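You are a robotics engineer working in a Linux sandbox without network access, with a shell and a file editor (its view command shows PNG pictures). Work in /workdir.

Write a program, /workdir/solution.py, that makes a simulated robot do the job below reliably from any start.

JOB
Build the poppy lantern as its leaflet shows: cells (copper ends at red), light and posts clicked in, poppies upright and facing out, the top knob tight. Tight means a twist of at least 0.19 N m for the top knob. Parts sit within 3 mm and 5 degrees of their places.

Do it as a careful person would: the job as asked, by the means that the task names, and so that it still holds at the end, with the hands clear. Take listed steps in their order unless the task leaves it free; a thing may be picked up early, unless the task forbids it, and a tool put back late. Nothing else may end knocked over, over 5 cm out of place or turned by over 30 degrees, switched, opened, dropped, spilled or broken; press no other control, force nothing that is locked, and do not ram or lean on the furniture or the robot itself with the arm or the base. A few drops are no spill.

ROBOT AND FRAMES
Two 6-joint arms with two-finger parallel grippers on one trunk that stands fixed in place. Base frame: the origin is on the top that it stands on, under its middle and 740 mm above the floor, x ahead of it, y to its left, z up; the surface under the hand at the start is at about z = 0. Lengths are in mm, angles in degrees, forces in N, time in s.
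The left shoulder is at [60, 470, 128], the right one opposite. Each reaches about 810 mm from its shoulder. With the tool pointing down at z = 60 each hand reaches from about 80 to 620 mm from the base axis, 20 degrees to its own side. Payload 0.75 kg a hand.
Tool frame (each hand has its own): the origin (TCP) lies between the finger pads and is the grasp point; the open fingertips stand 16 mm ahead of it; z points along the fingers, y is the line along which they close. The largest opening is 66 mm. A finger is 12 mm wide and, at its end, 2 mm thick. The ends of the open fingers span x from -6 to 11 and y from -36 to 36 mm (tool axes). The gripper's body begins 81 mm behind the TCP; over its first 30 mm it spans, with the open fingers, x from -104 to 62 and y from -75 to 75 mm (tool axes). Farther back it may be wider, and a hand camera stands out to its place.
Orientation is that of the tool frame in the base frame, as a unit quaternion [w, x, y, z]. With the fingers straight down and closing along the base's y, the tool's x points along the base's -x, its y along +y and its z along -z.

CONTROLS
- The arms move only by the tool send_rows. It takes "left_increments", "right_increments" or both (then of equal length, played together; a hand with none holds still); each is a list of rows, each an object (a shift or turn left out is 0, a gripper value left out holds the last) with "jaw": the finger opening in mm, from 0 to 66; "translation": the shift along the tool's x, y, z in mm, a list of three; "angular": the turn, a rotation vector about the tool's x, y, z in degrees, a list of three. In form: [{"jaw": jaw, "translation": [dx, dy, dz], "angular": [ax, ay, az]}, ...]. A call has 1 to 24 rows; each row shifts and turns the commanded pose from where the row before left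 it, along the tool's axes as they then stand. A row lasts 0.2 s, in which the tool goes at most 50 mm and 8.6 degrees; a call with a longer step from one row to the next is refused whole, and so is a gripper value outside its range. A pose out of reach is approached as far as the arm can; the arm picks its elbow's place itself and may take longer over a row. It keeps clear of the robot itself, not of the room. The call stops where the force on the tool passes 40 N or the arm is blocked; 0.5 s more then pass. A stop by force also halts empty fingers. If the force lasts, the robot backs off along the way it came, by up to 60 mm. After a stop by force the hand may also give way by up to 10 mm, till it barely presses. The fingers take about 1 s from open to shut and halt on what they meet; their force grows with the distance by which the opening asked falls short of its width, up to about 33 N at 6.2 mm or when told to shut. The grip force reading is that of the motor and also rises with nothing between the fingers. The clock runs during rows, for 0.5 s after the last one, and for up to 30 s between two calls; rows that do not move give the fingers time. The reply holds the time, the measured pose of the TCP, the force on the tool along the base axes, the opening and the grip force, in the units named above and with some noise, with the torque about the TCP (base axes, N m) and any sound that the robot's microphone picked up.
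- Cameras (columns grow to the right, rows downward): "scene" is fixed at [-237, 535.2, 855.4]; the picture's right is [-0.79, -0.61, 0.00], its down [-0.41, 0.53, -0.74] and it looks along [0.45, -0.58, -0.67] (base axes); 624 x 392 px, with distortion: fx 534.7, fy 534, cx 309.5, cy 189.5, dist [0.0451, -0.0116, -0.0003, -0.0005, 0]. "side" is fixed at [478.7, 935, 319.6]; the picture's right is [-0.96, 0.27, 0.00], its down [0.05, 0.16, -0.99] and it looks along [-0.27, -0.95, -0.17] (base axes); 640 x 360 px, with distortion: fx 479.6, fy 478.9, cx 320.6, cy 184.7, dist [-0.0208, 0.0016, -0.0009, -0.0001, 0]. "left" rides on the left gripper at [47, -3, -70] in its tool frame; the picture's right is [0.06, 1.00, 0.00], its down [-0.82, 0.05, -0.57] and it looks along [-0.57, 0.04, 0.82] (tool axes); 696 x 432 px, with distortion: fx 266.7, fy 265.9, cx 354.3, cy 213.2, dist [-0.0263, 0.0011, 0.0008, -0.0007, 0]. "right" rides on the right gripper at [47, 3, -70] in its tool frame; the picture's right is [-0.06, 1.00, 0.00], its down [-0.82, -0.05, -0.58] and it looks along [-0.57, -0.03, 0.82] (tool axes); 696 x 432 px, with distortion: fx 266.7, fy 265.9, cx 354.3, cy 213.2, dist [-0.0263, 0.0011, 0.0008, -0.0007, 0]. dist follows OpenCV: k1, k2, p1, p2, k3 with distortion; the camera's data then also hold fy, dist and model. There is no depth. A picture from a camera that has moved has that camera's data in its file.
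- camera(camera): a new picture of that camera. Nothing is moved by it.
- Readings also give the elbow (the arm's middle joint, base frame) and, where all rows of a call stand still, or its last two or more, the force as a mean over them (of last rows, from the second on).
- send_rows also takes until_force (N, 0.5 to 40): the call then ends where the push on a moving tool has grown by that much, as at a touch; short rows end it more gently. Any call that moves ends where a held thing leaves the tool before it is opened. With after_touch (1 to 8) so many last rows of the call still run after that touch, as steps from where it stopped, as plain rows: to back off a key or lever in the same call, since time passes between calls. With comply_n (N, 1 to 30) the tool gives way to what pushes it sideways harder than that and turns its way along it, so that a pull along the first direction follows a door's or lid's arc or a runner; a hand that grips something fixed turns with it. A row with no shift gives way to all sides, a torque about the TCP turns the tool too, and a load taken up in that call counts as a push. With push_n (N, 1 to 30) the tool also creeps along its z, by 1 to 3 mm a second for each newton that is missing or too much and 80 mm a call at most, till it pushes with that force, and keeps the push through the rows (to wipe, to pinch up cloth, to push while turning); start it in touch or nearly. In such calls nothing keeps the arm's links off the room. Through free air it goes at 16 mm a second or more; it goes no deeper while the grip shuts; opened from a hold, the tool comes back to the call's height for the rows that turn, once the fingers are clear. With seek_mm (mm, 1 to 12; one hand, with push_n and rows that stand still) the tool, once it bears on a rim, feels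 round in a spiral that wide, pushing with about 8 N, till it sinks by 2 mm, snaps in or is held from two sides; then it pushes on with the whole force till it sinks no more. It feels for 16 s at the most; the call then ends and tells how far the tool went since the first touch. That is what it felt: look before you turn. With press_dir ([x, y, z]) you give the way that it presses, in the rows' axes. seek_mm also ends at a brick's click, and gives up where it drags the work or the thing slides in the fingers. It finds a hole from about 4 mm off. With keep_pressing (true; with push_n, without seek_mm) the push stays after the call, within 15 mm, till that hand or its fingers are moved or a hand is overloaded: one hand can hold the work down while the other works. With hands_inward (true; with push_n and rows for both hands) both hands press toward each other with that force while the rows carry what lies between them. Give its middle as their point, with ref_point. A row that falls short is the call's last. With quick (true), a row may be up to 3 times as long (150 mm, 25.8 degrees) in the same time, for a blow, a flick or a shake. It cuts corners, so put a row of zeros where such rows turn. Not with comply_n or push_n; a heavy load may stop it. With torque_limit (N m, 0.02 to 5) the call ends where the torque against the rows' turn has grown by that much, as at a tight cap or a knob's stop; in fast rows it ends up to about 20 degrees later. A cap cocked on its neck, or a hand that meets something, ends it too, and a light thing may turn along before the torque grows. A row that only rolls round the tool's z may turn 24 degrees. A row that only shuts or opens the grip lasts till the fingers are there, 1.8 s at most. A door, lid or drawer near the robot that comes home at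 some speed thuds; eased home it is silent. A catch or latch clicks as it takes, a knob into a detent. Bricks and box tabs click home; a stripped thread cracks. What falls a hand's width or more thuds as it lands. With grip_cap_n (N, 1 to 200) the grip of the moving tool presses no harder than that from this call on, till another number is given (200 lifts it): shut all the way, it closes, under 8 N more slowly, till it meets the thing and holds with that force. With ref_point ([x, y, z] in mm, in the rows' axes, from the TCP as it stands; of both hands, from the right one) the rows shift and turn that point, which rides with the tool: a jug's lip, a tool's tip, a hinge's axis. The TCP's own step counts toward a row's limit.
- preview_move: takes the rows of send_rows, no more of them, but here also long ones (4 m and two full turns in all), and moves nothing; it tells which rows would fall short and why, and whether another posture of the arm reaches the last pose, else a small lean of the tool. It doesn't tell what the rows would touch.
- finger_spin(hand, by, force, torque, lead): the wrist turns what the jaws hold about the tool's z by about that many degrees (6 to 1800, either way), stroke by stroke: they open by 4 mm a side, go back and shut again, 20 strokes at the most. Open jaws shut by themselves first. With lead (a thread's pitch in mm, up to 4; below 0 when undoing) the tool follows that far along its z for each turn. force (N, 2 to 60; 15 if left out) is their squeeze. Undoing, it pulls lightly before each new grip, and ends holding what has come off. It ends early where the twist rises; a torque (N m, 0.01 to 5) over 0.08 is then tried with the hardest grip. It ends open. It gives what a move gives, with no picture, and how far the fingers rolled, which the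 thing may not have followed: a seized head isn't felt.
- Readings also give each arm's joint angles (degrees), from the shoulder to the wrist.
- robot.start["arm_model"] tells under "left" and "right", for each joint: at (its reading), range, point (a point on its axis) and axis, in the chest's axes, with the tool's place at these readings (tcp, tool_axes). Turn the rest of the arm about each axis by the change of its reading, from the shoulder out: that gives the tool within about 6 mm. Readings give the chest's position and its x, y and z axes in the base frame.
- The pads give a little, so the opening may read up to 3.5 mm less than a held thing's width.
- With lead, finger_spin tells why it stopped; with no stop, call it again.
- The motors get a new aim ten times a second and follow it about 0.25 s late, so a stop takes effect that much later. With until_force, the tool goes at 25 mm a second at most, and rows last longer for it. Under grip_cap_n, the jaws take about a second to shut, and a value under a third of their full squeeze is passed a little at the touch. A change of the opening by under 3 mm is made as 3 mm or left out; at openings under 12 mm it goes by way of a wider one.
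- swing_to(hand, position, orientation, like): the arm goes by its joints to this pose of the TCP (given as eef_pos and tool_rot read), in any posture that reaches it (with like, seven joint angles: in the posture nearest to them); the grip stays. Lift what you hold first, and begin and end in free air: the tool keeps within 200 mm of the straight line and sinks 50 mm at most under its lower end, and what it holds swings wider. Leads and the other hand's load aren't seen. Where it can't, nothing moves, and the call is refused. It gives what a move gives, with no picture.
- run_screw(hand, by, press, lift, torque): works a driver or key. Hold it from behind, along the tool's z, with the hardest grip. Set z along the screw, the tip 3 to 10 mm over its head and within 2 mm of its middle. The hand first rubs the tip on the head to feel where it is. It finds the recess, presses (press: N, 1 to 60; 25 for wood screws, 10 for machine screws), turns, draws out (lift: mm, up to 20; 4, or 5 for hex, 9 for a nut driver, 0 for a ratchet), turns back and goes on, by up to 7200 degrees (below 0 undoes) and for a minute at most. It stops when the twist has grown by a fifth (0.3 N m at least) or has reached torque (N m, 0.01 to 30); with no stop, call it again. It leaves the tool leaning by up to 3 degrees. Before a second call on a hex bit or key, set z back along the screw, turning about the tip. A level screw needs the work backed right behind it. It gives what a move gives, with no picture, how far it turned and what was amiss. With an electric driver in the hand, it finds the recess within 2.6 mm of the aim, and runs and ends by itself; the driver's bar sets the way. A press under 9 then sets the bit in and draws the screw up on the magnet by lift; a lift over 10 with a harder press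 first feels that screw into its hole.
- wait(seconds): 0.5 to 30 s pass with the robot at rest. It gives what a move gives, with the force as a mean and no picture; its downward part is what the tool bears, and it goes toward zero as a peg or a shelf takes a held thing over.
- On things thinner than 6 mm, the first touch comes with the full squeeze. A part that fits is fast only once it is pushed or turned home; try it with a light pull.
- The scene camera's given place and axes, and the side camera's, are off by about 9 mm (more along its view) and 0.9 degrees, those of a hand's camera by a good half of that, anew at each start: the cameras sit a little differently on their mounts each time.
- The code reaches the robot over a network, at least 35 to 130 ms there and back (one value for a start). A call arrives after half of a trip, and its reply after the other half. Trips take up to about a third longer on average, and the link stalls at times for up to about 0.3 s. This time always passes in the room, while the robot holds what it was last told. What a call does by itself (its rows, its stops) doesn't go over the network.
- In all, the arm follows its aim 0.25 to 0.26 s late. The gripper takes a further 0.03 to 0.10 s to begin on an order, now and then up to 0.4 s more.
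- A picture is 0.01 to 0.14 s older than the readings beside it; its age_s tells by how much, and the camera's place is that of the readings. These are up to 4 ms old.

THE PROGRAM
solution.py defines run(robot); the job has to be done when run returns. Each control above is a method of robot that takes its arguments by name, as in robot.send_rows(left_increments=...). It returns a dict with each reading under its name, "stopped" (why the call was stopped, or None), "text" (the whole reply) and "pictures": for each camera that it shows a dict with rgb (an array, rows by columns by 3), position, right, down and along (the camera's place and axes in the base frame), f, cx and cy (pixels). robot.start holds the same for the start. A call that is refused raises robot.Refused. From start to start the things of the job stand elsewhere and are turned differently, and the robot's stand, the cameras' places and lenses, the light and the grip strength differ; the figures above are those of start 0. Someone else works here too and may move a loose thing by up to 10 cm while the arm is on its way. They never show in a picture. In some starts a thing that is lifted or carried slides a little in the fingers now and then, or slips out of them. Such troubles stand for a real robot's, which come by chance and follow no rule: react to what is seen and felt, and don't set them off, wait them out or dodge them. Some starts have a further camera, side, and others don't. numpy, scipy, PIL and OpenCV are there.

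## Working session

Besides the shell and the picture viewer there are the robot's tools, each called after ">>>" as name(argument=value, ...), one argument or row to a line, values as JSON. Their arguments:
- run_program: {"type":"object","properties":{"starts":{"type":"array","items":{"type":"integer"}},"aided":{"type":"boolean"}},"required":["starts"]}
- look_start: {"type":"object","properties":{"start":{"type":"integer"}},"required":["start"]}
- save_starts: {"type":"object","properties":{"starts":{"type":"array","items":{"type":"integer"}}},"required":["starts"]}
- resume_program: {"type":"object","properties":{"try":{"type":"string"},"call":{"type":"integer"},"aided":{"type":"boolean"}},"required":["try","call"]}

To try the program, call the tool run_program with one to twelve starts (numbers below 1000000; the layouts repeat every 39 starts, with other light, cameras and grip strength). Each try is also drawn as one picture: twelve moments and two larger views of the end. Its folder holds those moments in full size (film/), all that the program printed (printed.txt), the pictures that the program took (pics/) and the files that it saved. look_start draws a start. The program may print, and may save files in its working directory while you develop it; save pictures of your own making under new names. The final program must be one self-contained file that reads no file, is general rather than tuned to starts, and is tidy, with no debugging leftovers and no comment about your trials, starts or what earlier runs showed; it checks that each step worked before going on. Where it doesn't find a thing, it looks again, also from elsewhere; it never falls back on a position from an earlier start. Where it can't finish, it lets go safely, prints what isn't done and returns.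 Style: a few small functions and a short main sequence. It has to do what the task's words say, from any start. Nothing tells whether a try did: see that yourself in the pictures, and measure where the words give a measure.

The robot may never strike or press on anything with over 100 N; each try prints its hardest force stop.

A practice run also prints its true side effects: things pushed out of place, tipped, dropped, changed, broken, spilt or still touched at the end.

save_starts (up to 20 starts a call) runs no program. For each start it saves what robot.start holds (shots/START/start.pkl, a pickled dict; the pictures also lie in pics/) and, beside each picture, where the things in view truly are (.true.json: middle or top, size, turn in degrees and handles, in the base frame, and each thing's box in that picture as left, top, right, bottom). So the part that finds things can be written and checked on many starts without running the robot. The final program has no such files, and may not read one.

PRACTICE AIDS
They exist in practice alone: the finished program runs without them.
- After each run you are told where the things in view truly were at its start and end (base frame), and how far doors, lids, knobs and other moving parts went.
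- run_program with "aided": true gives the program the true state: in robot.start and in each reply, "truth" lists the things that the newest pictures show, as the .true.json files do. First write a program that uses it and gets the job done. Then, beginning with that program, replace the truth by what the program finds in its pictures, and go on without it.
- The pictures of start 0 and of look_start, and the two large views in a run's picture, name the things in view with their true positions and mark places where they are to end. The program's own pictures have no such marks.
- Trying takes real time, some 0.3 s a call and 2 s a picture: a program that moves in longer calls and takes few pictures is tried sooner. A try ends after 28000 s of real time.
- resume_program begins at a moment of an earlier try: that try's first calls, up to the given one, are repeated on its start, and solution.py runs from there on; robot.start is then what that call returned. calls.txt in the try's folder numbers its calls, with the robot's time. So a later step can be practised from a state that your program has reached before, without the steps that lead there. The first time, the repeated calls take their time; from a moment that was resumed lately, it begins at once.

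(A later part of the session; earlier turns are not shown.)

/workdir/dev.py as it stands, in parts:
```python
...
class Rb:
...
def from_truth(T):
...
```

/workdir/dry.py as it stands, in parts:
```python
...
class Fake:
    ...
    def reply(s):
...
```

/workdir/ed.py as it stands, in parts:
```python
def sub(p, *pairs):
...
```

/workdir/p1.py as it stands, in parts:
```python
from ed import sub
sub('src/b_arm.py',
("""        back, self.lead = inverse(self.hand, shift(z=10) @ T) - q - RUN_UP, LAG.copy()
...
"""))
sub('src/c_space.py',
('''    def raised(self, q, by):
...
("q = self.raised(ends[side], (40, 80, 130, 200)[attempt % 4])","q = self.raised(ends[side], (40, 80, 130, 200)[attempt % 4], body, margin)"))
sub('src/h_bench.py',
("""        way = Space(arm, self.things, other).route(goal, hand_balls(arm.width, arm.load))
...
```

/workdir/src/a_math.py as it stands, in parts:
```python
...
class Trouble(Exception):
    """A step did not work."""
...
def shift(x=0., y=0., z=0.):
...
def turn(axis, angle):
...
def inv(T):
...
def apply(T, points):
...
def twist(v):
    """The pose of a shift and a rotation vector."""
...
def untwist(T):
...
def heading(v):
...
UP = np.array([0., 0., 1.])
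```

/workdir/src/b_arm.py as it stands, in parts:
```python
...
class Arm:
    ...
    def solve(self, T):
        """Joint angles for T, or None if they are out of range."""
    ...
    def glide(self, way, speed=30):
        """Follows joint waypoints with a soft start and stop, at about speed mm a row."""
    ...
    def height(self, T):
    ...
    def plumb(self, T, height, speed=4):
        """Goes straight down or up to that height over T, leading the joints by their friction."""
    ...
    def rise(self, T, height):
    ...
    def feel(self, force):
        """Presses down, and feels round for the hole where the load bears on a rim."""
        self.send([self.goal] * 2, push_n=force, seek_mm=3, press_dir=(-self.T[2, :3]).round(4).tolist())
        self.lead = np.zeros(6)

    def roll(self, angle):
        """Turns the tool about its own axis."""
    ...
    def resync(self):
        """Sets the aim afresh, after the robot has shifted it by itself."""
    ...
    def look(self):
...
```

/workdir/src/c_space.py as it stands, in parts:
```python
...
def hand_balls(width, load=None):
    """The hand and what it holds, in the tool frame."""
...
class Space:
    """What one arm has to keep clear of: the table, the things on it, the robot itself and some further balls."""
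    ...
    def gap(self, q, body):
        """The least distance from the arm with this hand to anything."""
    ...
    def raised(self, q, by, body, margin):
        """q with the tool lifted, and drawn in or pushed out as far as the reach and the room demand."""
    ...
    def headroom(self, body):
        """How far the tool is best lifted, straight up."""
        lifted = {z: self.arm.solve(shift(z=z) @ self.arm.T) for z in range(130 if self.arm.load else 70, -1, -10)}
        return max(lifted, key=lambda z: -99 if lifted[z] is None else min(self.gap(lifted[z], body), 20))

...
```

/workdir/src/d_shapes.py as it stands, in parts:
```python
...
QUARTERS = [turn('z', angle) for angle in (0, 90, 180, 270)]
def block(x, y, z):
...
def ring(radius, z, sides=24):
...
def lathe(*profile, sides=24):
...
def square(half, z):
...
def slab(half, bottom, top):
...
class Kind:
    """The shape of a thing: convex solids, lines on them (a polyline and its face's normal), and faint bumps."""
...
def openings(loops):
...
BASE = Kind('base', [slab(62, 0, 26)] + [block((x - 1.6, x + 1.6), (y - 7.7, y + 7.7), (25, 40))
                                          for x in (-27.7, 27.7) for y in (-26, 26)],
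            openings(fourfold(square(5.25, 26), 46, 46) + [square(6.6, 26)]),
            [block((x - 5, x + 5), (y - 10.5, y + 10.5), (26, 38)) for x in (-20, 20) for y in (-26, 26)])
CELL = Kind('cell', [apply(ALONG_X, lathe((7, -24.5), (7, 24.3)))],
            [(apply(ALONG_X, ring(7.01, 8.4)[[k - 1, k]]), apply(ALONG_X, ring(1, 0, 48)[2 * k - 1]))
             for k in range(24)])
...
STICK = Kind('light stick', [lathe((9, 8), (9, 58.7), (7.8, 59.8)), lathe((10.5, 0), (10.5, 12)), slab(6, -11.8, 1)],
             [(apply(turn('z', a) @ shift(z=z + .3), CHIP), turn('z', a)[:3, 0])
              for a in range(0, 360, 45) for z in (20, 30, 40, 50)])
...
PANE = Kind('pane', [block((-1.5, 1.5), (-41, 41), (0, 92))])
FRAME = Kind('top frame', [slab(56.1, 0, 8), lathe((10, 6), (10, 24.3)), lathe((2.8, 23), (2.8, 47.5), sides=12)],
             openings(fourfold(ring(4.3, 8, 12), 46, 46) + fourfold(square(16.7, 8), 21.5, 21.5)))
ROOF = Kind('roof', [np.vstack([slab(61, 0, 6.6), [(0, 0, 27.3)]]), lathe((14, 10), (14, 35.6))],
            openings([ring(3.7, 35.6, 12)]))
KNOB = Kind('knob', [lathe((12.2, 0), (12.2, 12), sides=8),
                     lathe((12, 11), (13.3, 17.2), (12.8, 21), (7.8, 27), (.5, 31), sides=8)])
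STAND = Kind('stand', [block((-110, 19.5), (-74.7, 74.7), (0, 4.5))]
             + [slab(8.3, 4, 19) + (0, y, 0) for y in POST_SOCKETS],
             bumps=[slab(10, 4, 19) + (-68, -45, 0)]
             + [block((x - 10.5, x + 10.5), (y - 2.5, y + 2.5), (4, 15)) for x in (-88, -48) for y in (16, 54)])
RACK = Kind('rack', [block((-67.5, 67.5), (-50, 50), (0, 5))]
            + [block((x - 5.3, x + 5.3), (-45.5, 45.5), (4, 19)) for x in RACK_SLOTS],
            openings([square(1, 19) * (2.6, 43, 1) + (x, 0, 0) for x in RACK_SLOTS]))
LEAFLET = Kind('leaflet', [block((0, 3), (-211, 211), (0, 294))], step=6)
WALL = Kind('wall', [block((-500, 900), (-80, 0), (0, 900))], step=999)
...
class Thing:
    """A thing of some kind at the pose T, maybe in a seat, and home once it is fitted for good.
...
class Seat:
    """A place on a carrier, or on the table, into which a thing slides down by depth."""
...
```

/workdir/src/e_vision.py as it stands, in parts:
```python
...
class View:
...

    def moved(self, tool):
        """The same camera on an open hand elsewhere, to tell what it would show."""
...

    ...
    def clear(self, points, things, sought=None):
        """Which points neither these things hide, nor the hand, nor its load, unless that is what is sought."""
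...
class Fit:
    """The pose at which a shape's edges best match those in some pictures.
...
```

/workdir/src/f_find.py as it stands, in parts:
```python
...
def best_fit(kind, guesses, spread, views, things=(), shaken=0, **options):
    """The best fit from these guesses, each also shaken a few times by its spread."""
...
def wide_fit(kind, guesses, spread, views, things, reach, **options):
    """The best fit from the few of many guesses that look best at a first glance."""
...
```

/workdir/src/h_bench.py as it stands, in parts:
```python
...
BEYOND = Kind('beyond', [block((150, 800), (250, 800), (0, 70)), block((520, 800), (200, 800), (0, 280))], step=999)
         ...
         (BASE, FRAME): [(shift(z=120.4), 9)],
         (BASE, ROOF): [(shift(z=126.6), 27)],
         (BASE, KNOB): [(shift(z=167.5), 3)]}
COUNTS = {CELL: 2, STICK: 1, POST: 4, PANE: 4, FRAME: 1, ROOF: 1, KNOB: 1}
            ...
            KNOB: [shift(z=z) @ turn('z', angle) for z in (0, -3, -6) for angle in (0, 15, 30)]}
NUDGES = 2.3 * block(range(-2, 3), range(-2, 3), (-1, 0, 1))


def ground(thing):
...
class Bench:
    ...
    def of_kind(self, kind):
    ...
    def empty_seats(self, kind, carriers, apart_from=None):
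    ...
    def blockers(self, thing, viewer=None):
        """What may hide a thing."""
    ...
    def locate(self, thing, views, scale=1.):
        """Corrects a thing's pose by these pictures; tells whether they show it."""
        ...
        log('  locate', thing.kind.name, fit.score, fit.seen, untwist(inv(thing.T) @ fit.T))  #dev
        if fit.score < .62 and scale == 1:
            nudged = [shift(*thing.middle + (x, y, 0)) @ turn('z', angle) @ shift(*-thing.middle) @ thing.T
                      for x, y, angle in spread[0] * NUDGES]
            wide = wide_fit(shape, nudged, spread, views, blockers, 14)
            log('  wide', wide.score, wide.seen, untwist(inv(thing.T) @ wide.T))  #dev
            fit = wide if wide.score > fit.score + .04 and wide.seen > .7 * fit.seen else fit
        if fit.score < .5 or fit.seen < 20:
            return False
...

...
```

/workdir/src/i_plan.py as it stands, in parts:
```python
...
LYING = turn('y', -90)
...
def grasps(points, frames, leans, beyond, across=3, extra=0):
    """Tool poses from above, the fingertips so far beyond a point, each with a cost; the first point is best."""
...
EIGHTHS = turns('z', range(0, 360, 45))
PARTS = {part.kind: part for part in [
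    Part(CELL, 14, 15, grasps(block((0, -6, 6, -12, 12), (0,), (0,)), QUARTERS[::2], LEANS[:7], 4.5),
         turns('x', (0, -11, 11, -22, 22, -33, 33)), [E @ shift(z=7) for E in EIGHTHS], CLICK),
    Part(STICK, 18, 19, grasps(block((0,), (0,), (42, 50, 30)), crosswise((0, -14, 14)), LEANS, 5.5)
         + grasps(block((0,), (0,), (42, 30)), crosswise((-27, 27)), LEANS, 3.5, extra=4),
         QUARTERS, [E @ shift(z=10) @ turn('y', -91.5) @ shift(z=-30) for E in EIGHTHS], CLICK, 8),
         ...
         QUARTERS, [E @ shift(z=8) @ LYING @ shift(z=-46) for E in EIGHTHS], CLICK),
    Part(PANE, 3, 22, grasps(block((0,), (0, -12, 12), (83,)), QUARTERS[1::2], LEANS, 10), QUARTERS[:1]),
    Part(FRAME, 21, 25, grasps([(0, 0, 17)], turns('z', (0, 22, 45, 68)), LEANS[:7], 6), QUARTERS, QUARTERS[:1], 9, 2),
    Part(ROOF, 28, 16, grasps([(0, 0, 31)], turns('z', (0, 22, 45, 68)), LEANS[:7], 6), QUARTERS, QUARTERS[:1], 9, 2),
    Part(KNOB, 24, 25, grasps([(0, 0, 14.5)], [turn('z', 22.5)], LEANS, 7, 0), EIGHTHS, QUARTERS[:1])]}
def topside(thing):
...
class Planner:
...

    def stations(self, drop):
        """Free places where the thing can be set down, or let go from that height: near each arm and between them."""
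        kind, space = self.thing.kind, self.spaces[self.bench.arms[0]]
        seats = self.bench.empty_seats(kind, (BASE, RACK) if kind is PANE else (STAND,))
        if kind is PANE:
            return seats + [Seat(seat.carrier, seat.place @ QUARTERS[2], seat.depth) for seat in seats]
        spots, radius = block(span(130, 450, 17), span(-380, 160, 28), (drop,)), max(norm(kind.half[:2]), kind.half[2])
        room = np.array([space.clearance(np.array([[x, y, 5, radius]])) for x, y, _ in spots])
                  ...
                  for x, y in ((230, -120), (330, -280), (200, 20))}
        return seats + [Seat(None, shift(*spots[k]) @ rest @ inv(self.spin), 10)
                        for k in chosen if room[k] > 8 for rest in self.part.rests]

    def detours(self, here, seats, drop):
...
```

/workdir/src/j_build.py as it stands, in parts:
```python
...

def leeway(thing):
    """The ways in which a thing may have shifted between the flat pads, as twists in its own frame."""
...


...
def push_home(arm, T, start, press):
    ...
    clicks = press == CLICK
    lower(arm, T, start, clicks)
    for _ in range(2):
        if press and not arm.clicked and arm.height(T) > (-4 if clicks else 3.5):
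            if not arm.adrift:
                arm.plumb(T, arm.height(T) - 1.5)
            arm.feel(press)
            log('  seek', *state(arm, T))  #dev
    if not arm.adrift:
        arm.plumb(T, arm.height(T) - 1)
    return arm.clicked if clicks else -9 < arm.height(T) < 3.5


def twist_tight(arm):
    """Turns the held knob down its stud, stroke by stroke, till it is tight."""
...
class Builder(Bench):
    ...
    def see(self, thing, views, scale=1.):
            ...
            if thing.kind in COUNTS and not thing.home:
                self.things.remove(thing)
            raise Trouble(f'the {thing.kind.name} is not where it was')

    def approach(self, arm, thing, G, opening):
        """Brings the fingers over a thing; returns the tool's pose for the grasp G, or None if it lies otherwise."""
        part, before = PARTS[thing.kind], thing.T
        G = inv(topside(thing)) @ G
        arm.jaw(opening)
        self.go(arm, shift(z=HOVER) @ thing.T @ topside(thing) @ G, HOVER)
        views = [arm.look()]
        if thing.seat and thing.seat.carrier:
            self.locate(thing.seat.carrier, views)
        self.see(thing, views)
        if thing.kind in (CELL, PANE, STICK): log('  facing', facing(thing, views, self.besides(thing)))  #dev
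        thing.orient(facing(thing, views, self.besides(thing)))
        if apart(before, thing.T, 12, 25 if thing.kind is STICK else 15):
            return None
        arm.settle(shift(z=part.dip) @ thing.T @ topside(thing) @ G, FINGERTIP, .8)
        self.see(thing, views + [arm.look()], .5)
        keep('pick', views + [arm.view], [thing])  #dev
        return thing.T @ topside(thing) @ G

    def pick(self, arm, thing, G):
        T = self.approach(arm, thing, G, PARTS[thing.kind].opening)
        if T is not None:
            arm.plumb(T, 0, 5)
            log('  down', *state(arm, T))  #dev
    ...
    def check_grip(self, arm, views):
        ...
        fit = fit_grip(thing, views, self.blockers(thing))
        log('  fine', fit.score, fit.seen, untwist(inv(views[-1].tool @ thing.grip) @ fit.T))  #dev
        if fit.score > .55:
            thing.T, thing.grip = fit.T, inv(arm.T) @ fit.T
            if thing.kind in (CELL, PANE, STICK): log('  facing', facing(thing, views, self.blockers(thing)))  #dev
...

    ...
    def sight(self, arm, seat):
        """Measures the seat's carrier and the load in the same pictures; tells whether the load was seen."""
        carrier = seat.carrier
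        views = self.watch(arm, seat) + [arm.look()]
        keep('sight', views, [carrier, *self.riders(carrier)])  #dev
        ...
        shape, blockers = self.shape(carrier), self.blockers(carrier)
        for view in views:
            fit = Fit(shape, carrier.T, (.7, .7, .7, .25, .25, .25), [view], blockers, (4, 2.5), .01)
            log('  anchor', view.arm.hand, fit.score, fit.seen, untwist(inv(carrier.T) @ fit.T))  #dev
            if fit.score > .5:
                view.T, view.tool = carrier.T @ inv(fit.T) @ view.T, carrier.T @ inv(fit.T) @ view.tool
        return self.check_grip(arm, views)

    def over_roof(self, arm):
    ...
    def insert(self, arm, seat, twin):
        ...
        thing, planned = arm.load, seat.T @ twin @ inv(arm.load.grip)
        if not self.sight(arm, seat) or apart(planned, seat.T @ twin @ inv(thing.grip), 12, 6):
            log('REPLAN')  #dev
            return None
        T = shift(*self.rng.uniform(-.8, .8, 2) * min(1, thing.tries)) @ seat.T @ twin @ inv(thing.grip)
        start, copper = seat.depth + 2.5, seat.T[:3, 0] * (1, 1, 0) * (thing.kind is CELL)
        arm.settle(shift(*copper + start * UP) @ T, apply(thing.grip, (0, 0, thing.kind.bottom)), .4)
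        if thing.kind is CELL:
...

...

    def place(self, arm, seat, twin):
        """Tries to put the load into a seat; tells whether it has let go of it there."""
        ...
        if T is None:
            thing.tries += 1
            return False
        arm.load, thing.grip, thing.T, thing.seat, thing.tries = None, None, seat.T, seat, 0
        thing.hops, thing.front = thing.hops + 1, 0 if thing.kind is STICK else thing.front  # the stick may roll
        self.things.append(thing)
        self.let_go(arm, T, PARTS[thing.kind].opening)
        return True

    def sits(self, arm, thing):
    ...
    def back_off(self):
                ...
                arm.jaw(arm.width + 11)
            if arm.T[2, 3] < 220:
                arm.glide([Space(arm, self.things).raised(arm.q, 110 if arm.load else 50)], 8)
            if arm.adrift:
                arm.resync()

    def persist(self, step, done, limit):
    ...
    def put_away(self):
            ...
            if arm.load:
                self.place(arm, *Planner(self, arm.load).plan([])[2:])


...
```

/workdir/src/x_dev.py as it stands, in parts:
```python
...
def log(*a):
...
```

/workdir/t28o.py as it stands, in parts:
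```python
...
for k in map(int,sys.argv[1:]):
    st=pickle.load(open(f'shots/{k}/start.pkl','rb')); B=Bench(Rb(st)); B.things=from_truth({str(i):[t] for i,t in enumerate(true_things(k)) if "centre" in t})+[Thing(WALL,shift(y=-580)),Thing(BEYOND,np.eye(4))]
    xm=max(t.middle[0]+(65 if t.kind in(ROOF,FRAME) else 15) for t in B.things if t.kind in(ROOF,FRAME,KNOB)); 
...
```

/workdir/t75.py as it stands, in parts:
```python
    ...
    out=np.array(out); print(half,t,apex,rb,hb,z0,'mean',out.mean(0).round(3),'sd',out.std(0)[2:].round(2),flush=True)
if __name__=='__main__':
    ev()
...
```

```bash
cd /workdir; cat > p2.py <<'E'
from ed import sub
sub('src/d_shapes.py',
("""ROOF = Kind('roof', [np.vstack([slab(61, 0, 6.6), [(0, 0, 27.3)]]), lathe((14, 10), (14, 35.6))],
            openings([ring(3.7, 35.6, 12)]))""","""ROOF = Kind('roof', [np.vstack([slab(61.1, 0, 8.1), [(0, 0, 28.7)]]), lathe((14, 10), (14, 37.1))],
            openings([ring(3.7, 37.1, 12)]))"""),
("slab(56.1, 0, 8)","slab(56, 0, 8)"),("square(16.7, 8)","square(16.6, 8)"))
sub('src/e_vision.py',
('''    def moved(self, tool):''','''    def anchor(self, shape, T, things):
        """Corrects the camera's pose by a shape that stands at T; tells whether the picture shows it."""
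        fit = Fit(shape, T, (.7, .7, .7, .25, .25, .25), [self], things, (4, 2.5), .01)
        log('  anchor', self.arm.hand, fit.score, fit.seen, untwist(inv(T) @ fit.T))  #dev
        if fit.score > .5:
            self.T, self.tool = T @ inv(fit.T) @ self.T, T @ inv(fit.T) @ self.tool
        return fit.score > .5

    def moved(self, tool):'''))
sub('src/h_bench.py',("shift(z=126.6), 27","shift(z=125.1), 27"),
("""        if fit.score < .62 and scale == 1:
            nudged = [shift(*thing.middle + (x, y, 0)) @ turn('z', angle) @ shift(*-thing.middle) @ thing.T
                      for x, y, angle in spread[0] * NUDGES]
            wide = wide_fit(shape, nudged, spread, views, blockers, 14)
            log('  wide', wide.score, wide.seen, untwist(inv(thing.T) @ wide.T))  #dev
            fit = wide if wide.score > fit.score + .04 and wide.seen > .7 * fit.seen else fit
""","""        around = thing.T
        for enough in (.62, .5) if scale == 1 else ():
            if fit.score < enough:
                wide = wide_fit(shape, nudged(around, thing.kind, spread[0]), spread, views, blockers, 14)
                log('  wide', wide.score, wide.seen, untwist(inv(thing.T) @ wide.T))  #dev
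                fit, around = wide if wide.score > fit.score + .04 and wide.seen > .7 * fit.seen else fit, wide.T
"""),
("""NUDGES = 2.3 * block(range(-2, 3), range(-2, 3), (-1, 0, 1))

""",'''

def nudged(T, kind, step):
    """Poses near T, shifted level and turned about the thing's middle."""
    middle = apply(T, kind.middle)
    return [shift(*middle + (x, y, 0)) @ turn('z', angle) @ shift(*-middle) @ T
            for x, y, angle in 2.3 * step * block(range(-2, 3), range(-2, 3), (-1, 0, 1))]

'''))
sub('src/i_plan.py',("grasps([(0, 0, 31)]","grasps([(0, 0, 32.5)]"),
("LEANS, 10), QUARTERS[:1]),","LEANS, 10), QUARTERS[:1],\n         [E @ shift(-38, 0, 1.5) @ turn('y', 55) for E in EIGHTHS]),"),
('''    def stations(self, drop):
        """Free places where the thing can be set down, or let go from that height: near each arm and between them."""
        kind, space = self.thing.kind, self.spaces[self.bench.arms[0]]
        seats = self.bench.empty_seats(kind, (BASE, RACK) if kind is PANE else (STAND,))
        if kind is PANE:
            return seats + [Seat(seat.carrier, seat.place @ QUARTERS[2], seat.depth) for seat in seats]
''','''    def spots(self, drop):
        """Free places on the table to let go of the thing from that height: near each arm and between them."""
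        kind, space = self.thing.kind, self.spaces[self.bench.arms[0]]
'''),
('''        return seats + [Seat(None, shift(*spots[k]) @ rest @ inv(self.spin), 10)
                        for k in chosen if room[k] > 8 for rest in self.part.rests]
''','''        return [Seat(None, shift(*spots[k]) @ rest @ inv(self.spin), 10)
                for k in chosen if room[k] > 8 for rest in self.part.rests]

    def stations(self, drop):
        """Places from which the thing can be grasped anew; a pane stands back to front in the lantern."""
        if self.thing.kind is PANE:
            return [Seat(s.carrier, s.place @ QUARTERS[2], s.depth) for s in self.bench.empty_seats(PANE, (BASE,))]
        return self.bench.empty_seats(self.thing.kind, (STAND,)) + self.spots(drop)
'''))
sub('src/b_arm.py',
('''        """Presses down, and feels round for the hole where the load bears on a rim."""
''','''        """Presses down, and feels round for the hole where the load bears on a rim; tells whether it sank."""
'''),
("""        self.lead = np.zeros(6)
""","""        self.lead = np.zeros(6)
        return 'sank' in (self.reply['stopped'] or '')
"""))
sub('src/j_build.py',
("""    lower(arm, T, start, clicks)
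    for _ in range(2):
        if press and not arm.clicked and arm.height(T) > (-4 if clicks else 3.5):
            if not arm.adrift:
                arm.plumb(T, arm.height(T) - 1.5)
            arm.feel(press)
            log('  seek', *state(arm, T))  #dev
    if not arm.adrift:
        arm.plumb(T, arm.height(T) - 1)
    return arm.clicked if clicks else -9 < arm.height(T) < 3.5
""","""    lower(arm, T, start, clicks)
    for _ in range(2):
        if press and not arm.clicked and arm.height(T) > (-4 if clicks else 3.5):
            if not arm.adrift:
                arm.plumb(T, arm.height(T) - 1.5)
            sank = arm.feel(press)
            log('  seek', *state(arm, T), sank)  #dev
            if not sank and not clicks:
                return False
    if not arm.adrift:
        arm.plumb(T, arm.height(T) - 1)
    return arm.clicked if clicks else -9 < arm.height(T) < 3.5
"""),
("""def leeway(thing):""",'''def righted(thing):
    """The pose of a thing once it no longer leans in its seat."""
    if not thing.seat or not thing.seat.carrier:
        return thing.T
    return thing.T @ twist(np.r_[0, 0, 0, np.degrees(np.cross(UP, thing.seat.T[:3, 2] @ thing.T[:3, :3]))])


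def leeway(thing):'''),
("""            self.things.remove(thing)
            centred = T @ twist(untwist(inv(T) @ arm.T) * (1, 0, 1, 0, 1, 0))
            depth = thing.seat.depth if thing.seat else 0
            arm.load, thing.grip, thing.seat = thing, inv(centred) @ thing.T, None
            arm.rise(T, depth + 30)
            log('  up', *state(arm, shift(z=depth + 30) @ T))  #dev
            self.check_grip(arm, [arm.look()])
""",'''            self.things.remove(thing)
            centred = T @ twist(untwist(inv(T) @ arm.T) * (1, 0, 1, 0, 1, 0))
            arm.load, thing.grip = thing, inv(centred) @ thing.T
            self.lift(arm, righted(thing) @ inv(thing.T) @ T)

    def lift(self, arm, T):
        """Draws the load straight out of its seat, and puts it back if the carrier hangs on."""
        thing, seat, before = arm.load, arm.load.seat or Seat(None, arm.load.T), righted(arm.load)
        thing.seat = None
        if seat.carrier:
            arm.plumb(T, 0)
            log('  right', *state(arm, T))  #dev
        arm.rise(T, seat.depth + 30)
        log('  up', *state(arm, shift(z=seat.depth + 30) @ T))  #dev
        views = [arm.look()]
        self.check_grip(arm, views)
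        if seat.carrier:
            shape, poses = self.shape(seat.carrier), (turn('y', a) @ inv(before) @ seat.carrier.T for a in range(-6, 7, 3))
            along = best_fit(shape, [arm.T @ inv(T) @ before @ P for P in poses], (3, 3, 3, 1, 2, 2), views, shaken=1)
            log('  along', along.score, along.seen)  #dev
            if along.score > .56:
                lower(arm, T, seat.depth + 30)
                self.release(arm, T, seat)
                raise Trouble(f'the {seat.carrier.kind.name} hung on to the {thing.kind.name}')
            self.locate(seat.carrier, views)
'''),
("thing.T, thing.grip = fit.T, inv(arm.T) @ fit.T","thing.T, thing.grip = fit.T, inv(views[-1].tool) @ fit.T"),
("""        log('  fine', fit.score, fit.seen, untwist(inv(views[-1].tool @ thing.grip) @ fit.T))  #dev
""","""        log('  fine', fit.score, fit.seen, untwist(inv(views[-1].tool @ thing.grip) @ fit.T))  #dev
        thing.T = views[-1].tool @ thing.grip
"""),
("""        carrier = seat.carrier
        views = self.watch(arm, seat) + [arm.look()]""","""        carrier, thing = seat.carrier, arm.load
        views = self.watch(arm, seat) + [arm.look()]"""),
("""        for view in views:
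            fit = Fit(shape, carrier.T, (.7, .7, .7, .25, .25, .25), [view], blockers, (4, 2.5), .01)
            log('  anchor', view.arm.hand, fit.score, fit.seen, untwist(inv(carrier.T) @ fit.T))  #dev
            if fit.score > .5:
                view.T, view.tool = carrier.T @ inv(fit.T) @ view.T, carrier.T @ inv(fit.T) @ view.tool
        return self.check_grip(arm, views)
""","""        anchored = [view.anchor(shape, carrier.T, blockers) for view in views]
        if anchored[-1] or len(views) == 1:
            return self.check_grip(arm, views)
        # The load hides the carrier from its own hand's camera; only the other one shows both.
        seen = self.check_grip(arm, views[-1:])
        fit = best_fit(thing.kind, [thing.T], (2, 2, 2, .6, .6, .6), views[:1], self.blockers(thing), shaken=8, slack=.3)
        log('  watched', fit.score, fit.seen, untwist(inv(thing.T) @ fit.T))  #dev
        thing.T = fit.T if fit.score > .55 else thing.T
        return seen and fit.score > .55
"""),
("""        if not self.sight(arm, seat) or apart(planned, seat.T @ twin @ inv(thing.grip), 12, 6):
            log('REPLAN')  #dev
            return None
        T = shift(*self.rng.uniform(-.8, .8, 2) * min(1, thing.tries)) @ seat.T @ twin @ inv(thing.grip)
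""","""        seen = self.sight(arm, seat)
        grip = inv(arm.T) @ thing.T  # with the arm's present error in it
        T = shift(*self.rng.uniform(-.8, .8, 2) * min(1, thing.tries)) @ seat.T @ twin @ inv(grip)
        if not seen and thing.tries < 2 or apart(planned, T, 12, 6):
            log('REPLAN')  #dev
            return None
"""),
("apply(thing.grip, (0, 0, thing.kind.bottom))","apply(grip, (0, 0, thing.kind.bottom))"),
("""    def place(self, arm, seat, twin):""",'''    def release(self, arm, T, seat):
        thing, arm.load = arm.load, None
        thing.grip, thing.T, thing.seat, thing.tries = None, seat.T, seat, 0
        thing.hops, thing.front = thing.hops + 1, 0 if thing.kind is STICK else thing.front  # the stick may roll
        self.things.append(thing)
        self.let_go(arm, T, PARTS[thing.kind].opening)

    def place(self, arm, seat, twin):'''),
("""            thing.tries += 1
            return False
        arm.load, thing.grip, thing.T, thing.seat, thing.tries = None, None, seat.T, seat, 0
        thing.hops, thing.front = thing.hops + 1, 0 if thing.kind is STICK else thing.front  # the stick may roll
        self.things.append(thing)
        self.let_go(arm, T, PARTS[thing.kind].opening)
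        return True
""","""            thing.tries += 1
        else:
            self.release(arm, T, seat)
        return T is not None
"""),
("""            if arm.T[2, 3] < 220:
                arm.glide([Space(arm, self.things).raised(arm.q, 110 if arm.load else 50)], 8)
            if arm.adrift:
                arm.resync()
""","""            arm.rise(arm.T, Space(arm, self.things).headroom(hand_balls(arm.width, arm.load)))
"""),
("""                self.place(arm, *Planner(self, arm.load).plan([])[2:])""","""                planner = Planner(self, arm.load)
                self.place(arm, *planner.plan(planner.spots(0))[2:])"""))
sub('src/c_space.py',
('''        """How far the tool is best lifted, straight up."""
        lifted = {z: self.arm.solve(shift(z=z) @ self.arm.T) for z in range(130 if self.arm.load else 70, -1, -10)}
''','''        """How far to lift the tool straight up to get it clear."""
        lifted = {z: self.arm.solve(shift(z=z) @ self.arm.T) for z in range(0, 131, 10)}
'''))
E
python p2.py; ./build.sh y4; python t28.py $(seq 0 38); cat > t79.py <<'E'
from t71 import *
S=pickle.load(open('runs/035_start32/states.pkl','rb')); print(list(S))
B=load('035_start32',10000); t,=B.of_kind(STICK); print(t.middle,t.T[:3,2]); arm=B.arms[0]
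for x in B.things: print(x.kind.name,x.middle,heading(x.T[:2,0]))
P=Planner(B,t); sp=P.spaces[arm]; res=[]
for z in 15,30,42,52:
  for roll in range(-60,61,10):
    for half in 0,180:
      for lean in range(-60,61,10):
        (G,_),=grasps([(0,0,z)],[turn('z',roll)@inv(LYING)@turn('z',half)],[lean],4)
        T=t.T@topside(t)@G; qs=[arm.solve(shift(z=h)@T) for h in(0,8,19,25,55)]
        if any(q is None for q in qs): continue
        g=[sp.gap(q,P.part.body) for q in qs]; res.append((min(g[0]+3,*g[1:]),z,roll,half,lean,np.round(g),qs[0].round()))
for r in sorted(res,key=lambda r:-r[0])[:12]: print(*r)
E
python t79.py
```

```text
0  | 1 cell r>7 stick r>10 | 2  | 3  | 4  | 5  | 6  | 7 stick r14 pane XXX | 8  | 9 stick r>40 pane XXX | 10 stick r>46 pane r>7 | 11  | 12  | 13  | 14  | 15  | 16  | 17  | 18  | 19  | 20 cell r>7 | 21  | 22  | 23 stick r>10 | 24  | 25 stick r19 | 26  | 27  | 28  | 29  | 30 pane l>7 | 31 pane XXX | 32 stick r>48 | 33  | 34  | 35 pane XXX | 36  | 37 stick r>40 r15 | 38  | [0, 68, 79, 100, 114, 136, 166, 187, 208, 229, 250, 271, 293, 314, 335]
[ 146.59 -370.86    9.2 ] [-0.99  0.11 -0.03]
wall [ 200. -672.  450.] 0.0
beyond [475. 500. 140.] 0.0
base [256.79 -83.18  19.7 ] -73.3978163357772
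stand [ 196.91 -274.64    8.6 ] 1.4156273286555312
rack [275.89  78.36   6.86] 3.3035196857803646
leaflet [605.31 -88.87 127.92] 0.5112629884200354
post [ 241.06 -215.12   63.47] 0.997398298305168
post [ 242.23 -254.12   63.17] 0.7256043881503719
post [ 243.63 -292.66   63.43] 0.5199029739994151
post [ 243.68 -332.56   63.35] 1.9297609292982671
pane [254.87  77.71  48.53] -176.79872336023226
pane [295.6   80.03  48.64] -176.8598434590053
pane [331.54  82.08  48.88] -176.84985295201895
pane [218.44  75.29  47.95] -176.71178224986824
cell [231.87 -90.49  35.74] -73.38332624245645
cell [281.7  -75.63  35.64] -73.38332624245645
roof [426.5  -64.43  18.05] 4.671388624458945
top frame [ 422.78 -322.5    23.38] 71.24243055926128
knob [403.26  53.03  14.47] 31.785241705353265
light stick [ 146.59 -370.86    9.2 ] -95.3456686251083
0.5628013625917458 15 30 180 0 [-2.  3.  3.  3.  7.] [  64.   -3.  146.  -12.   66. -101.]
-0.45602137453985314 15 20 180 -20 [-1. -0. -0. -0.  6.] [  44.   -4.  144.    2.   66. -127.]
-0.7533647440296001 15 30 180 10 [-3. -1. -0.  0.  6.] [ 73.  -4. 148. -18.  65. -90.]
-0.8975109351039272 15 20 180 -10 [-1. -1.  1.  2.  6.] [  52.   -8.  148.   -4.   62. -118.]
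-0.9005218368855701 30 30 180 -20 [-4.  0.  0.  1. -1.] [  51.    2.  142.    1.   71. -117.]
-1.4009156454596479 15 40 180 0 [-4.  2.  8.  8.  8.] [ 66.   6. 141. -13.  72. -98.]
-1.5316907404886173 30 30 180 -10 [-3.  1.  0. -0. -2.] [  59.   -1.  144.   -4.   68. -109.]
-1.6261834127566548 15 30 180 -10 [-3. -2. -1. -1.  7.] [  56.   -1.  143.   -6.   68. -111.]
-1.650736240420322 15 40 180 10 [-5.  2.  6.  5.  8.] [ 74.   5. 143. -18.  71. -90.]
-1.8381833448175904 15 40 180 20 [-5.  1.  2.  3.  7.] [ 83.   6. 145. -23.  71. -82.]
-1.8677213237966335 30 40 180 0 [-5.  3.  4.  3. -1.] [ 70.   5. 142. -11.  72. -96.]
-2.0087211280918176 30 30 180 0 [-3. -2. -1. -2. -2.] [ 68.  -3. 146. -10.  66. -99.]
```

```bash
cd /workdir; ./pr.sh 035_start7 035_start30 027_start11 | sed 's/.*\(post[^|]*|[0-9]* pane\)/\1/' | cut -c1-900; grep -l 'PLACE lean.*False' runs/02[4-7]*/printed.txt runs/035*/printed.txt | while read f; do awk -v f=$f '/^PICK/{k=$2} /^PLACE.*False/{if(k=="pane"){getline a; while (a ~ /CALL/) getline a; print f, $0, a}}' $f | cut -c1-120 | head -3; done
```

```text
post R0 s75(3,0) <TRUTH moved parts stand [249. -246. 10.] -> [241. -252. 10.] tilt 0 call 271> >0 * @-2 |291 pane R15 W54(3,1) >17 <BLOCKED> >14 @-1 |355 pane R15 r57(6,0) W57(6,0) W52(4,2) <TRUTH moved panel rack [256. 115. 10.] -> [247. 109. 10.] tilt 0 call 368> >14 @-0 |399 pane L30 W57(7,0) >30 @0 |447 pane L30~ >30~ r66(3,0) @-5 |479 pane R15 r74(3,0) >16 <BLOCKED> >14 @-0 P100(3,1) |542 top R0 >0 @-3 |573 roof R0 >0 @-2 |608 knob R15 k68(3,2) >14 @-3 |648 tight R0........ M0.35 M0.35 M0.45 @-5 k71(6,28) <KNOB [0.43 0.65 -7.08 -0. 0. 29.94]>  
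post R0 s74(3,0) >1 seek11 seek9 <BLOCKED> >1 * seek3 @3 |400 pane R3 >0 @-1 |448 pane R3 r65(6,0) >0 @-3 |490 pane R14 r60(4,0) W61(4,0) >14 @0 |533 pane L29 >29 <Setback: row 1 steps farther than a row can; nothing moved.> >29 <Setback: row 1 steps farther than a row can; nothing moved.> >29~ @-2 |640 pane R0 >0 @-5 |691 top R0 >0 @-3 |725 roof R0 >0 @-3 |758 knob L30 k74(3,0) >32 b67(3,0) S64 @-6 |811 tight R0 k72(3,3)........ M0.32 M0.33 M0.42 @-6 k72(5,27) <KNOB [0.25 0.51 -7.1 -0.01 -0.01 30.06]>  
post R0 >1 * @0 |423 pane L2 >2 <Setback: row 1 steps farther than a row can; nothing moved.> r67(3,1) >0 S74 @-2 |495 pane L14 >16 @-4 |538 pane L15 >14~ r69(4,1) @-2 |569 pane L15 >11~ @-2 |606 pane L15 >14~ @-1 |637 pane L30 <TRUTH moved poppy pane [223. 162. 52.] -> [231. 165. 52.] tilt 4 call 648> <TRUTH moved panel rack [166. 156. 10.] -> [174. 162. 10.] tilt 0 call 648> >27 @-1 |685 pane R30 r56(3,1) W69(5,1) >30 @-1 P100(4,2) |729 pane R2 >1 @-1 |774 top R0 >0 @-1 |810 roof R0 >0 @-2 |847 knob L15 >13 @-1 |879 tight R0........ M0.33 M0.42 @-3  
runs/025_start10/printed.txt PLACE lean 12.55 False call 436  locate rack 0.68 1237.72 [-1.23 -2.84 -0.92 0.42 -0.03 -0.
runs/025_start10/printed.txt PLACE lean 12.39 False call 473  locate rack 0.67 1344.83 [-0.65 -1.45 -0.9 0.16 -0.22 -0.5
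runs/025_start10/printed.txt PLACE lean 13.4 False call 503  locate rack 0.6 1150.95 [3.79 -2.24 -1.39 0.09 0.27 -0.52]
runs/025_start13/printed.txt PLACE lean 31.73 False call 541  locate rack 0.68 734.67 [0.59 0.81 0.32 -0.26 -0.47 -0.11]
runs/025_start13/printed.txt PLACE lean 31.72 False call 557  locate base 0.63 742.98 [0.37 0.03 -0.14 -0.06 -0.05 -0.07
runs/025_start13/printed.txt PLACE lean 31.72 False call 573  locate base 0.66 713.48 [-0.02 -0.06 0.12 0.14 0.04 -0.05]
runs/025_start2/printed.txt PLACE lean 28.02 False call 481  locate rack 0.67 914.61 [1.43 2.09 -1.95 0.62 0.92 -0.21]
runs/025_start7/printed.txt PLACE lean 30.16 False call 626  locate rack 0.56 836.32 [4.44 0.69 2.69 1.03 0.11 1.66]
runs/025_start9/printed.txt PLACE lean 1.56 False call 528  locate rack 0.74 1735.96 [3. 0.2 -0.09 -0.69 0.02 0.54]
runs/026_start13/printed.txt PLACE lean 14.37 False call 515  locate rack 0.69 1271.49 [0.33 0.48 -0.68 0.11 -0.15 -0.54
runs/027_start11/printed.txt PLACE lean 14.85 False call 549  locate rack 0.69 871.47 [3.74 1.81 -0.16 -0.53 0.16 -0.12]
runs/027_start11/printed.txt PLACE lean 11.84 False call 581  locate rack 0.72 1063.48 [1.06 1.37 -1.06 -0.22 0.59 -0.07
runs/027_start11/printed.txt PLACE lean 14.51 False call 617  locate rack 0.71 1041.05 [1.01 1.86 -0.58 -0.4 0.28 -0.3 ]
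runs/035_start10/printed.txt PLACE lean 15.6 False call 536  locate rack 0.19 1052.85 [3.7 -1.35 -1.18 -0.39 0.66 3.37]
runs/035_start10/printed.txt PLACE lean 14.73 False call 564  locate rack 0.22 1186.19 [-1.19 -1.09 0.71 0.14 0.31 0.22]
runs/035_start10/printed.txt PLACE lean 15.6 False call 593  locate rack 0.19 1125.85 [3.49 1.1 0. -0.09 0.26 3.25]
runs/035_start30/printed.txt PLACE lean 29.35 False call 610  locate rack 0.67 783.22 [-1.08 -0.16 -2.27 -0.23 -0.02 0.1
runs/035_start37/printed.txt PLACE lean 14.88 False call 464  locate rack 0.7 1159.47 [-0.52 -0.58 -0.69 -0.14 0.36 -0.1
runs/035_start37/printed.txt PLACE lean 13.99 False call 484  locate rack 0.72 1373.43 [0.11 -0.44 -0.13 -0.07 0.34 0.14
runs/035_start37/printed.txt PLACE lean 13.76 False call 503  locate rack 0.69 1177.0 [0.03 -1.28 0.31 0.02 -0.2 0.38]
runs/035_start7/printed.txt PLACE lean 30.66 False call 459  locate rack 0.66 631.56 [2.86 3.06 0.65 0.14 -0.43 0.43]
```

```bash
cd /workdir; cat > t80.py <<'E'
from dev import *
import sys
def bench(k):
    st=pickle.load(open(f'shots/{k}/start.pkl','rb')); B=Builder(Rb(st)); B.things=from_truth({str(i):[t] for i,t in enumerate(true_things(k)) if "centre" in t})+[Thing(WALL,shift(y=-580)),Thing(BEYOND,np.eye(4))]
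    xm=max(t.middle[0]+(65 if t.kind in(ROOF,FRAME) else 15) for t in B.things if t.kind in(ROOF,FRAME,KNOB)); 
    B.things.append(Thing(LEAFLET,shift(max(490,xm+5),-80)@turn('y',25)))
    for t in B.of_kind(PANE):
        if t.T[0,0]>0: t.T=t.T@QUARTERS[2]
    for t in B.of_kind(CELL):
        if t.T[2,3]>8: t.T[2,3]=max(t.T[2,3],14)
    return B
def upto(B,last):
    for kind in COUNTS:
        if kind is last: break
        for t in B.of_kind(kind):
            s=B.empty_seats(kind,(BASE,),t)[0]; t.T,t.seat,t.home=s.T,s,True
if __name__=='__main__':
  for k in map(int,sys.argv[1:]):
    B=bench(k); upto(B,PANE); out=f'{k} base {B.of_kind(BASE)[0].T[:2,3].round()} panes'
    f=lambda o:'/'.join('%.0f'%min((c for (a,_),(c,_) in o.items() if a is arm),default=99) for arm in B.arms).replace('99','-')
    for t in sorted(B.of_kind(PANE),key=lambda t:t.T[0,3]):
        P=Planner(B,t); out+=' '+f(P.options(t.T,14,P.holds))
    out+=' seats'
    for s in B.empty_seats(PANE,(BASE,)): out+=' '+f(P.options(s.T,s.depth,P.holds))
    print(out)
E
python t80.py $(seq 0 38)
```

```text
0 base [ 229. -102.] panes 0/0 0/0 0/0 0/0 seats 0/- 0/1 0/1 0/1
1 base [ 248. -205.] panes 0/0 0/0 0/0 0/0 seats 0/- 0/5 0/- 0/3
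2 base [299. -68.] panes 0/0 0/0 1/0 1/0 seats 0/- 0/1 0/1 0/1
3 base [ 190. -141.] panes 0/0 0/0 0/0 0/0 seats 0/- 0/1 0/- 0/2
4 base [ 265. -119.] panes 0/0 0/0 0/0 0/0 seats 0/- 0/2 0/- 0/1
5 base [157. -31.] panes 1/0 1/0 1/0 2/0 seats 0/1 0/0 0/0 0/0
6 base [165. -10.] panes 0/0 0/0 1/0 1/0 seats 0/0 0/1 0/0 1/0
7 base [290. -79.] panes 0/0 1/0 2/0 3/0 seats 0/5 0/2 0/1 0/1
8 base [ 124. -138.] panes 0/0 0/0 0/0 0/0 seats 0/- 0/1 0/2 0/-
9 base [234. -90.] panes 1/0 2/0 5/0 -/0 seats 0/2 0/2 0/1 0/1
10 base [237. -47.] panes 1/0 1/0 1/0 1/0 seats 0/0 0/0 0/1 0/5
11 base [224. -31.] panes 1/0 1/0 1/0 1/0 seats 0/2 0/0 1/0 0/0
12 base [251. -75.] panes 0/0 1/0 1/0 1/0 seats 0/- 0/1 0/1 0/0
13 base [156. -38.] panes 1/0 1/0 1/0 1/0 seats 0/0 0/0 0/0 0/1
14 base [ 286. -108.] panes 0/0 1/0 1/0 1/0 seats 0/- 0/2 0/2 0/1
15 base [ 279. -141.] panes 0/0 0/0 0/0 0/0 seats 0/2 0/- 0/2 0/-
16 base [222. -64.] panes 0/0 1/0 1/0 2/0 seats 0/- 0/1 0/1 0/0
17 base [186. -28.] panes 1/0 1/0 1/0 1/0 seats 0/0 0/0 0/- 0/0
18 base [250. -97.] panes 0/0 0/0 0/0 0/0 seats 0/1 0/- 0/1 0/2
19 base [271. -31.] panes 0/0 1/0 1/0 1/0 seats 0/2 0/1 1/0 0/0
20 base [ 259. -164.] panes 0/0 0/0 0/0 0/0 seats 0/- 0/4 0/- 0/2
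21 base [ 273. -133.] panes 0/0 0/0 0/0 0/0 seats 0/2 0/2 0/- 0/1
22 base [ 262. -126.] panes 0/0 0/0 0/0 0/0 seats 0/2 0/1 0/- 0/2
23 base [ 308. -170.] panes 0/0 0/0 0/0 0/0 seats 0/- 0/2 0/- 0/4
24 base [292. -25.] panes 0/0 1/0 1/0 1/0 seats 0/2 0/1 1/0 0/0
25 base [185. -42.] panes 1/0 1/0 1/0 0/0 seats 0/0 0/0 0/- 0/0
26 base [252. -85.] panes 0/0 0/0 0/0 0/0 seats 0/1 0/- 0/1 0/1
27 base [298. -69.] panes 0/0 0/0 1/0 1/0 seats 0/- 0/1 0/1 0/1
28 base [179. -71.] panes 0/0 0/0 1/0 1/0 seats 0/1 0/0 0/0 0/-
29 base [301. -76.] panes 0/0 1/0 1/0 1/0 seats 0/1 0/1 0/1 0/-
30 base [284. -83.] panes 0/0 0/0 0/0 1/0 seats 0/- 0/1 0/1 0/1
31 base [261. -60.] panes 1/0 1/0 2/0 3/0 seats 0/- 0/1 0/1 0/0
32 base [255. -83.] panes 0/0 0/0 0/0 1/0 seats 0/- 0/1 0/5 0/1
33 base [ 285. -114.] panes 0/0 0/0 0/0 0/0 seats 0/2 0/- 0/1 0/-
34 base [176. -49.] panes 1/0 1/0 0/0 0/0 seats 0/0 0/0 0/- 0/0
35 base [195. -83.] panes 1/0 1/0 4/0 -/0 seats 0/1 0/1 0/0 0/-
36 base [283. -99.] panes 0/0 0/0 0/0 0/0 seats 0/- 0/2 0/2 0/1
37 base [187. -80.] panes 0/0 1/0 2/0 3/0 seats 0/1 0/- 0/0 0/1
38 base [ 201. -197.] panes 0/0 0/0 0/0 0/0 seats 0/- 0/3 0/- 0/2
```

```bash
cd /workdir; cat > t81.py <<'E'
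from dev import *
import json
for k in range(39):
    T=true_things(k); s=[t for t in T if t['name']=='light stick']; st=[t for t in T if t['name']=='parts stand']; ce=[t for t in T if t['name']=='lantern cell']
    if s and st:
        S=shift(*st[0]['centre'])@turn('z',st[0]['yaw']); print(k,s[0]['centre'],s[0]['yaw'],'rel',apply(inv(S),s[0]['centre']).round(),'cells',[apply(inv(S),c['centre']).round().tolist() for c in ce])
E
python t81.py; grep -v '^ *$' runs/035_start32/printed.txt | head -60 | grep -v 'find\|seat\|settle' | cut -c1-150
```

```text
9 [165.0, -293.0, 10.0] -157.0 rel [  -1. -136.    0.] cells [[-84.0, -175.0, -3.0], [-35.0, -3.0, 7.0]]
24 [159.0, 8.0, 10.0] -74.0 rel [-215. -114.    0.] cells [[-91.0, -124.0, -3.0], [-35.0, -2.0, 7.0]]
 misfit 2.3 23 [] [0.29 0.01 -0.07 -0.69 -0.12 1.99] [-1.21 1.1 -0.69 2.8 -1.05 -2.96]
 misfit 2.24 24 [array([2.69, 0. , 10.88]), array([3.51, 0.02, 10.43])] [0.28 0.04 -0.07 -0.68 -0.11 2. ] [-1.24 1.11 -0.7 2.81 -1.06 -2.99]
wall [200. -672. 450.] 0.0 [0. 0. 1.] 0.0
beyond [475. 500. 140.] 0.0 [0. 0. 1.] 0.0
base [255.91 -83. 19.84] -73.51 [-0. 0.01 1. ] 0.0
stand [196.13 -274.39 8.26] 1.32 [-0.01 -0. 1. ] 0.0
rack [276.53 78.45 8.73] 3.35 [0. 0. 1.] 0.0
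leaflet [605.31 -88.87 127.92] 0.51 [0.48 -0. 0.88] 0.0
post [239.84 -214.95 63.58] 0.9 [0.01 -0. 1. ] 0.0
post [240.94 -253.96 63.28] 0.63 [-0. 0. 1.] 0.0
post [242.28 -292.5 63.54] 0.42 [-0.01 0. 1. ] 0.0
post [242.26 -332.4 63.45] 1.83 [0.01 0.01 1. ] 0.0
pane [255.94 77.49 50.61] -176.78 [-0.05 -0. 1. ] 0.24
pane [296.67 79.85 50.31] -176.79 [0.06 0. 1. ] 0.48
pane [332.61 81.92 50.19] -176.78 [0.06 0.01 1. ] 0.46
pane [219.51 75.05 50.39] -176.69 [-0.05 0. 1. ] 0.27
roof [426.3 -64.67 17.55] 4.63 [-0. -0. 1.] 0.0
top frame [422.46 -322.21 23.3 ] 71.21 [-0.01 0. 1. ] 0.0
knob [403.4 53.35 14.64] 32.43 [-0. 0. 1.] 0.0
cell [95.16 -144.69 6.5 ] -138.21 [-0. -0. 1.] 0.78
cell [192.01 -239. 13.74] -88.41 [0. 0.02 1. ] 0.61
light stick [123.3 -350.78 11.3 ] -91.63 [1. 0.02 0.05] -0.27
PICK cell right lean 21.95 True call 68
 locate cell 0.69 67.68 [0.83 -0.25 2.57 -0.09 2.42 0.31]
 facing 0.72
 locate cell 0.7 135.57 [0.04 0.18 -0.39 0.01 -1.28 -0.8 ]
 down [0.07 0.35 0.15] [0.94 0.57 0.17] F [-0.8 1. 8.3] w 24.8 0.1
 shut [0.15 0.04 -0.17] [1.23 0.09 -0.23] F [-2.1 -5.3 6.3] w 12.8 26.9
 up [0.05 -0.13 -0.16] [-0.24 -1.54 -0.1 ] F [-0.3 -1.6 -9.2] w 12.8 27.5
TRUTH moved light stick [146. -350. 16.] -> [145. -370. 10.] tilt 92 call 79
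 grip 0.73 67.2 [-0.61 0.28 -0.62 -0. -1.12 -0.25]
 fine 0.73 67.22 [-0.61 0.3 -0.63 0. -1.16 -0.16]
 facing 0.0
```

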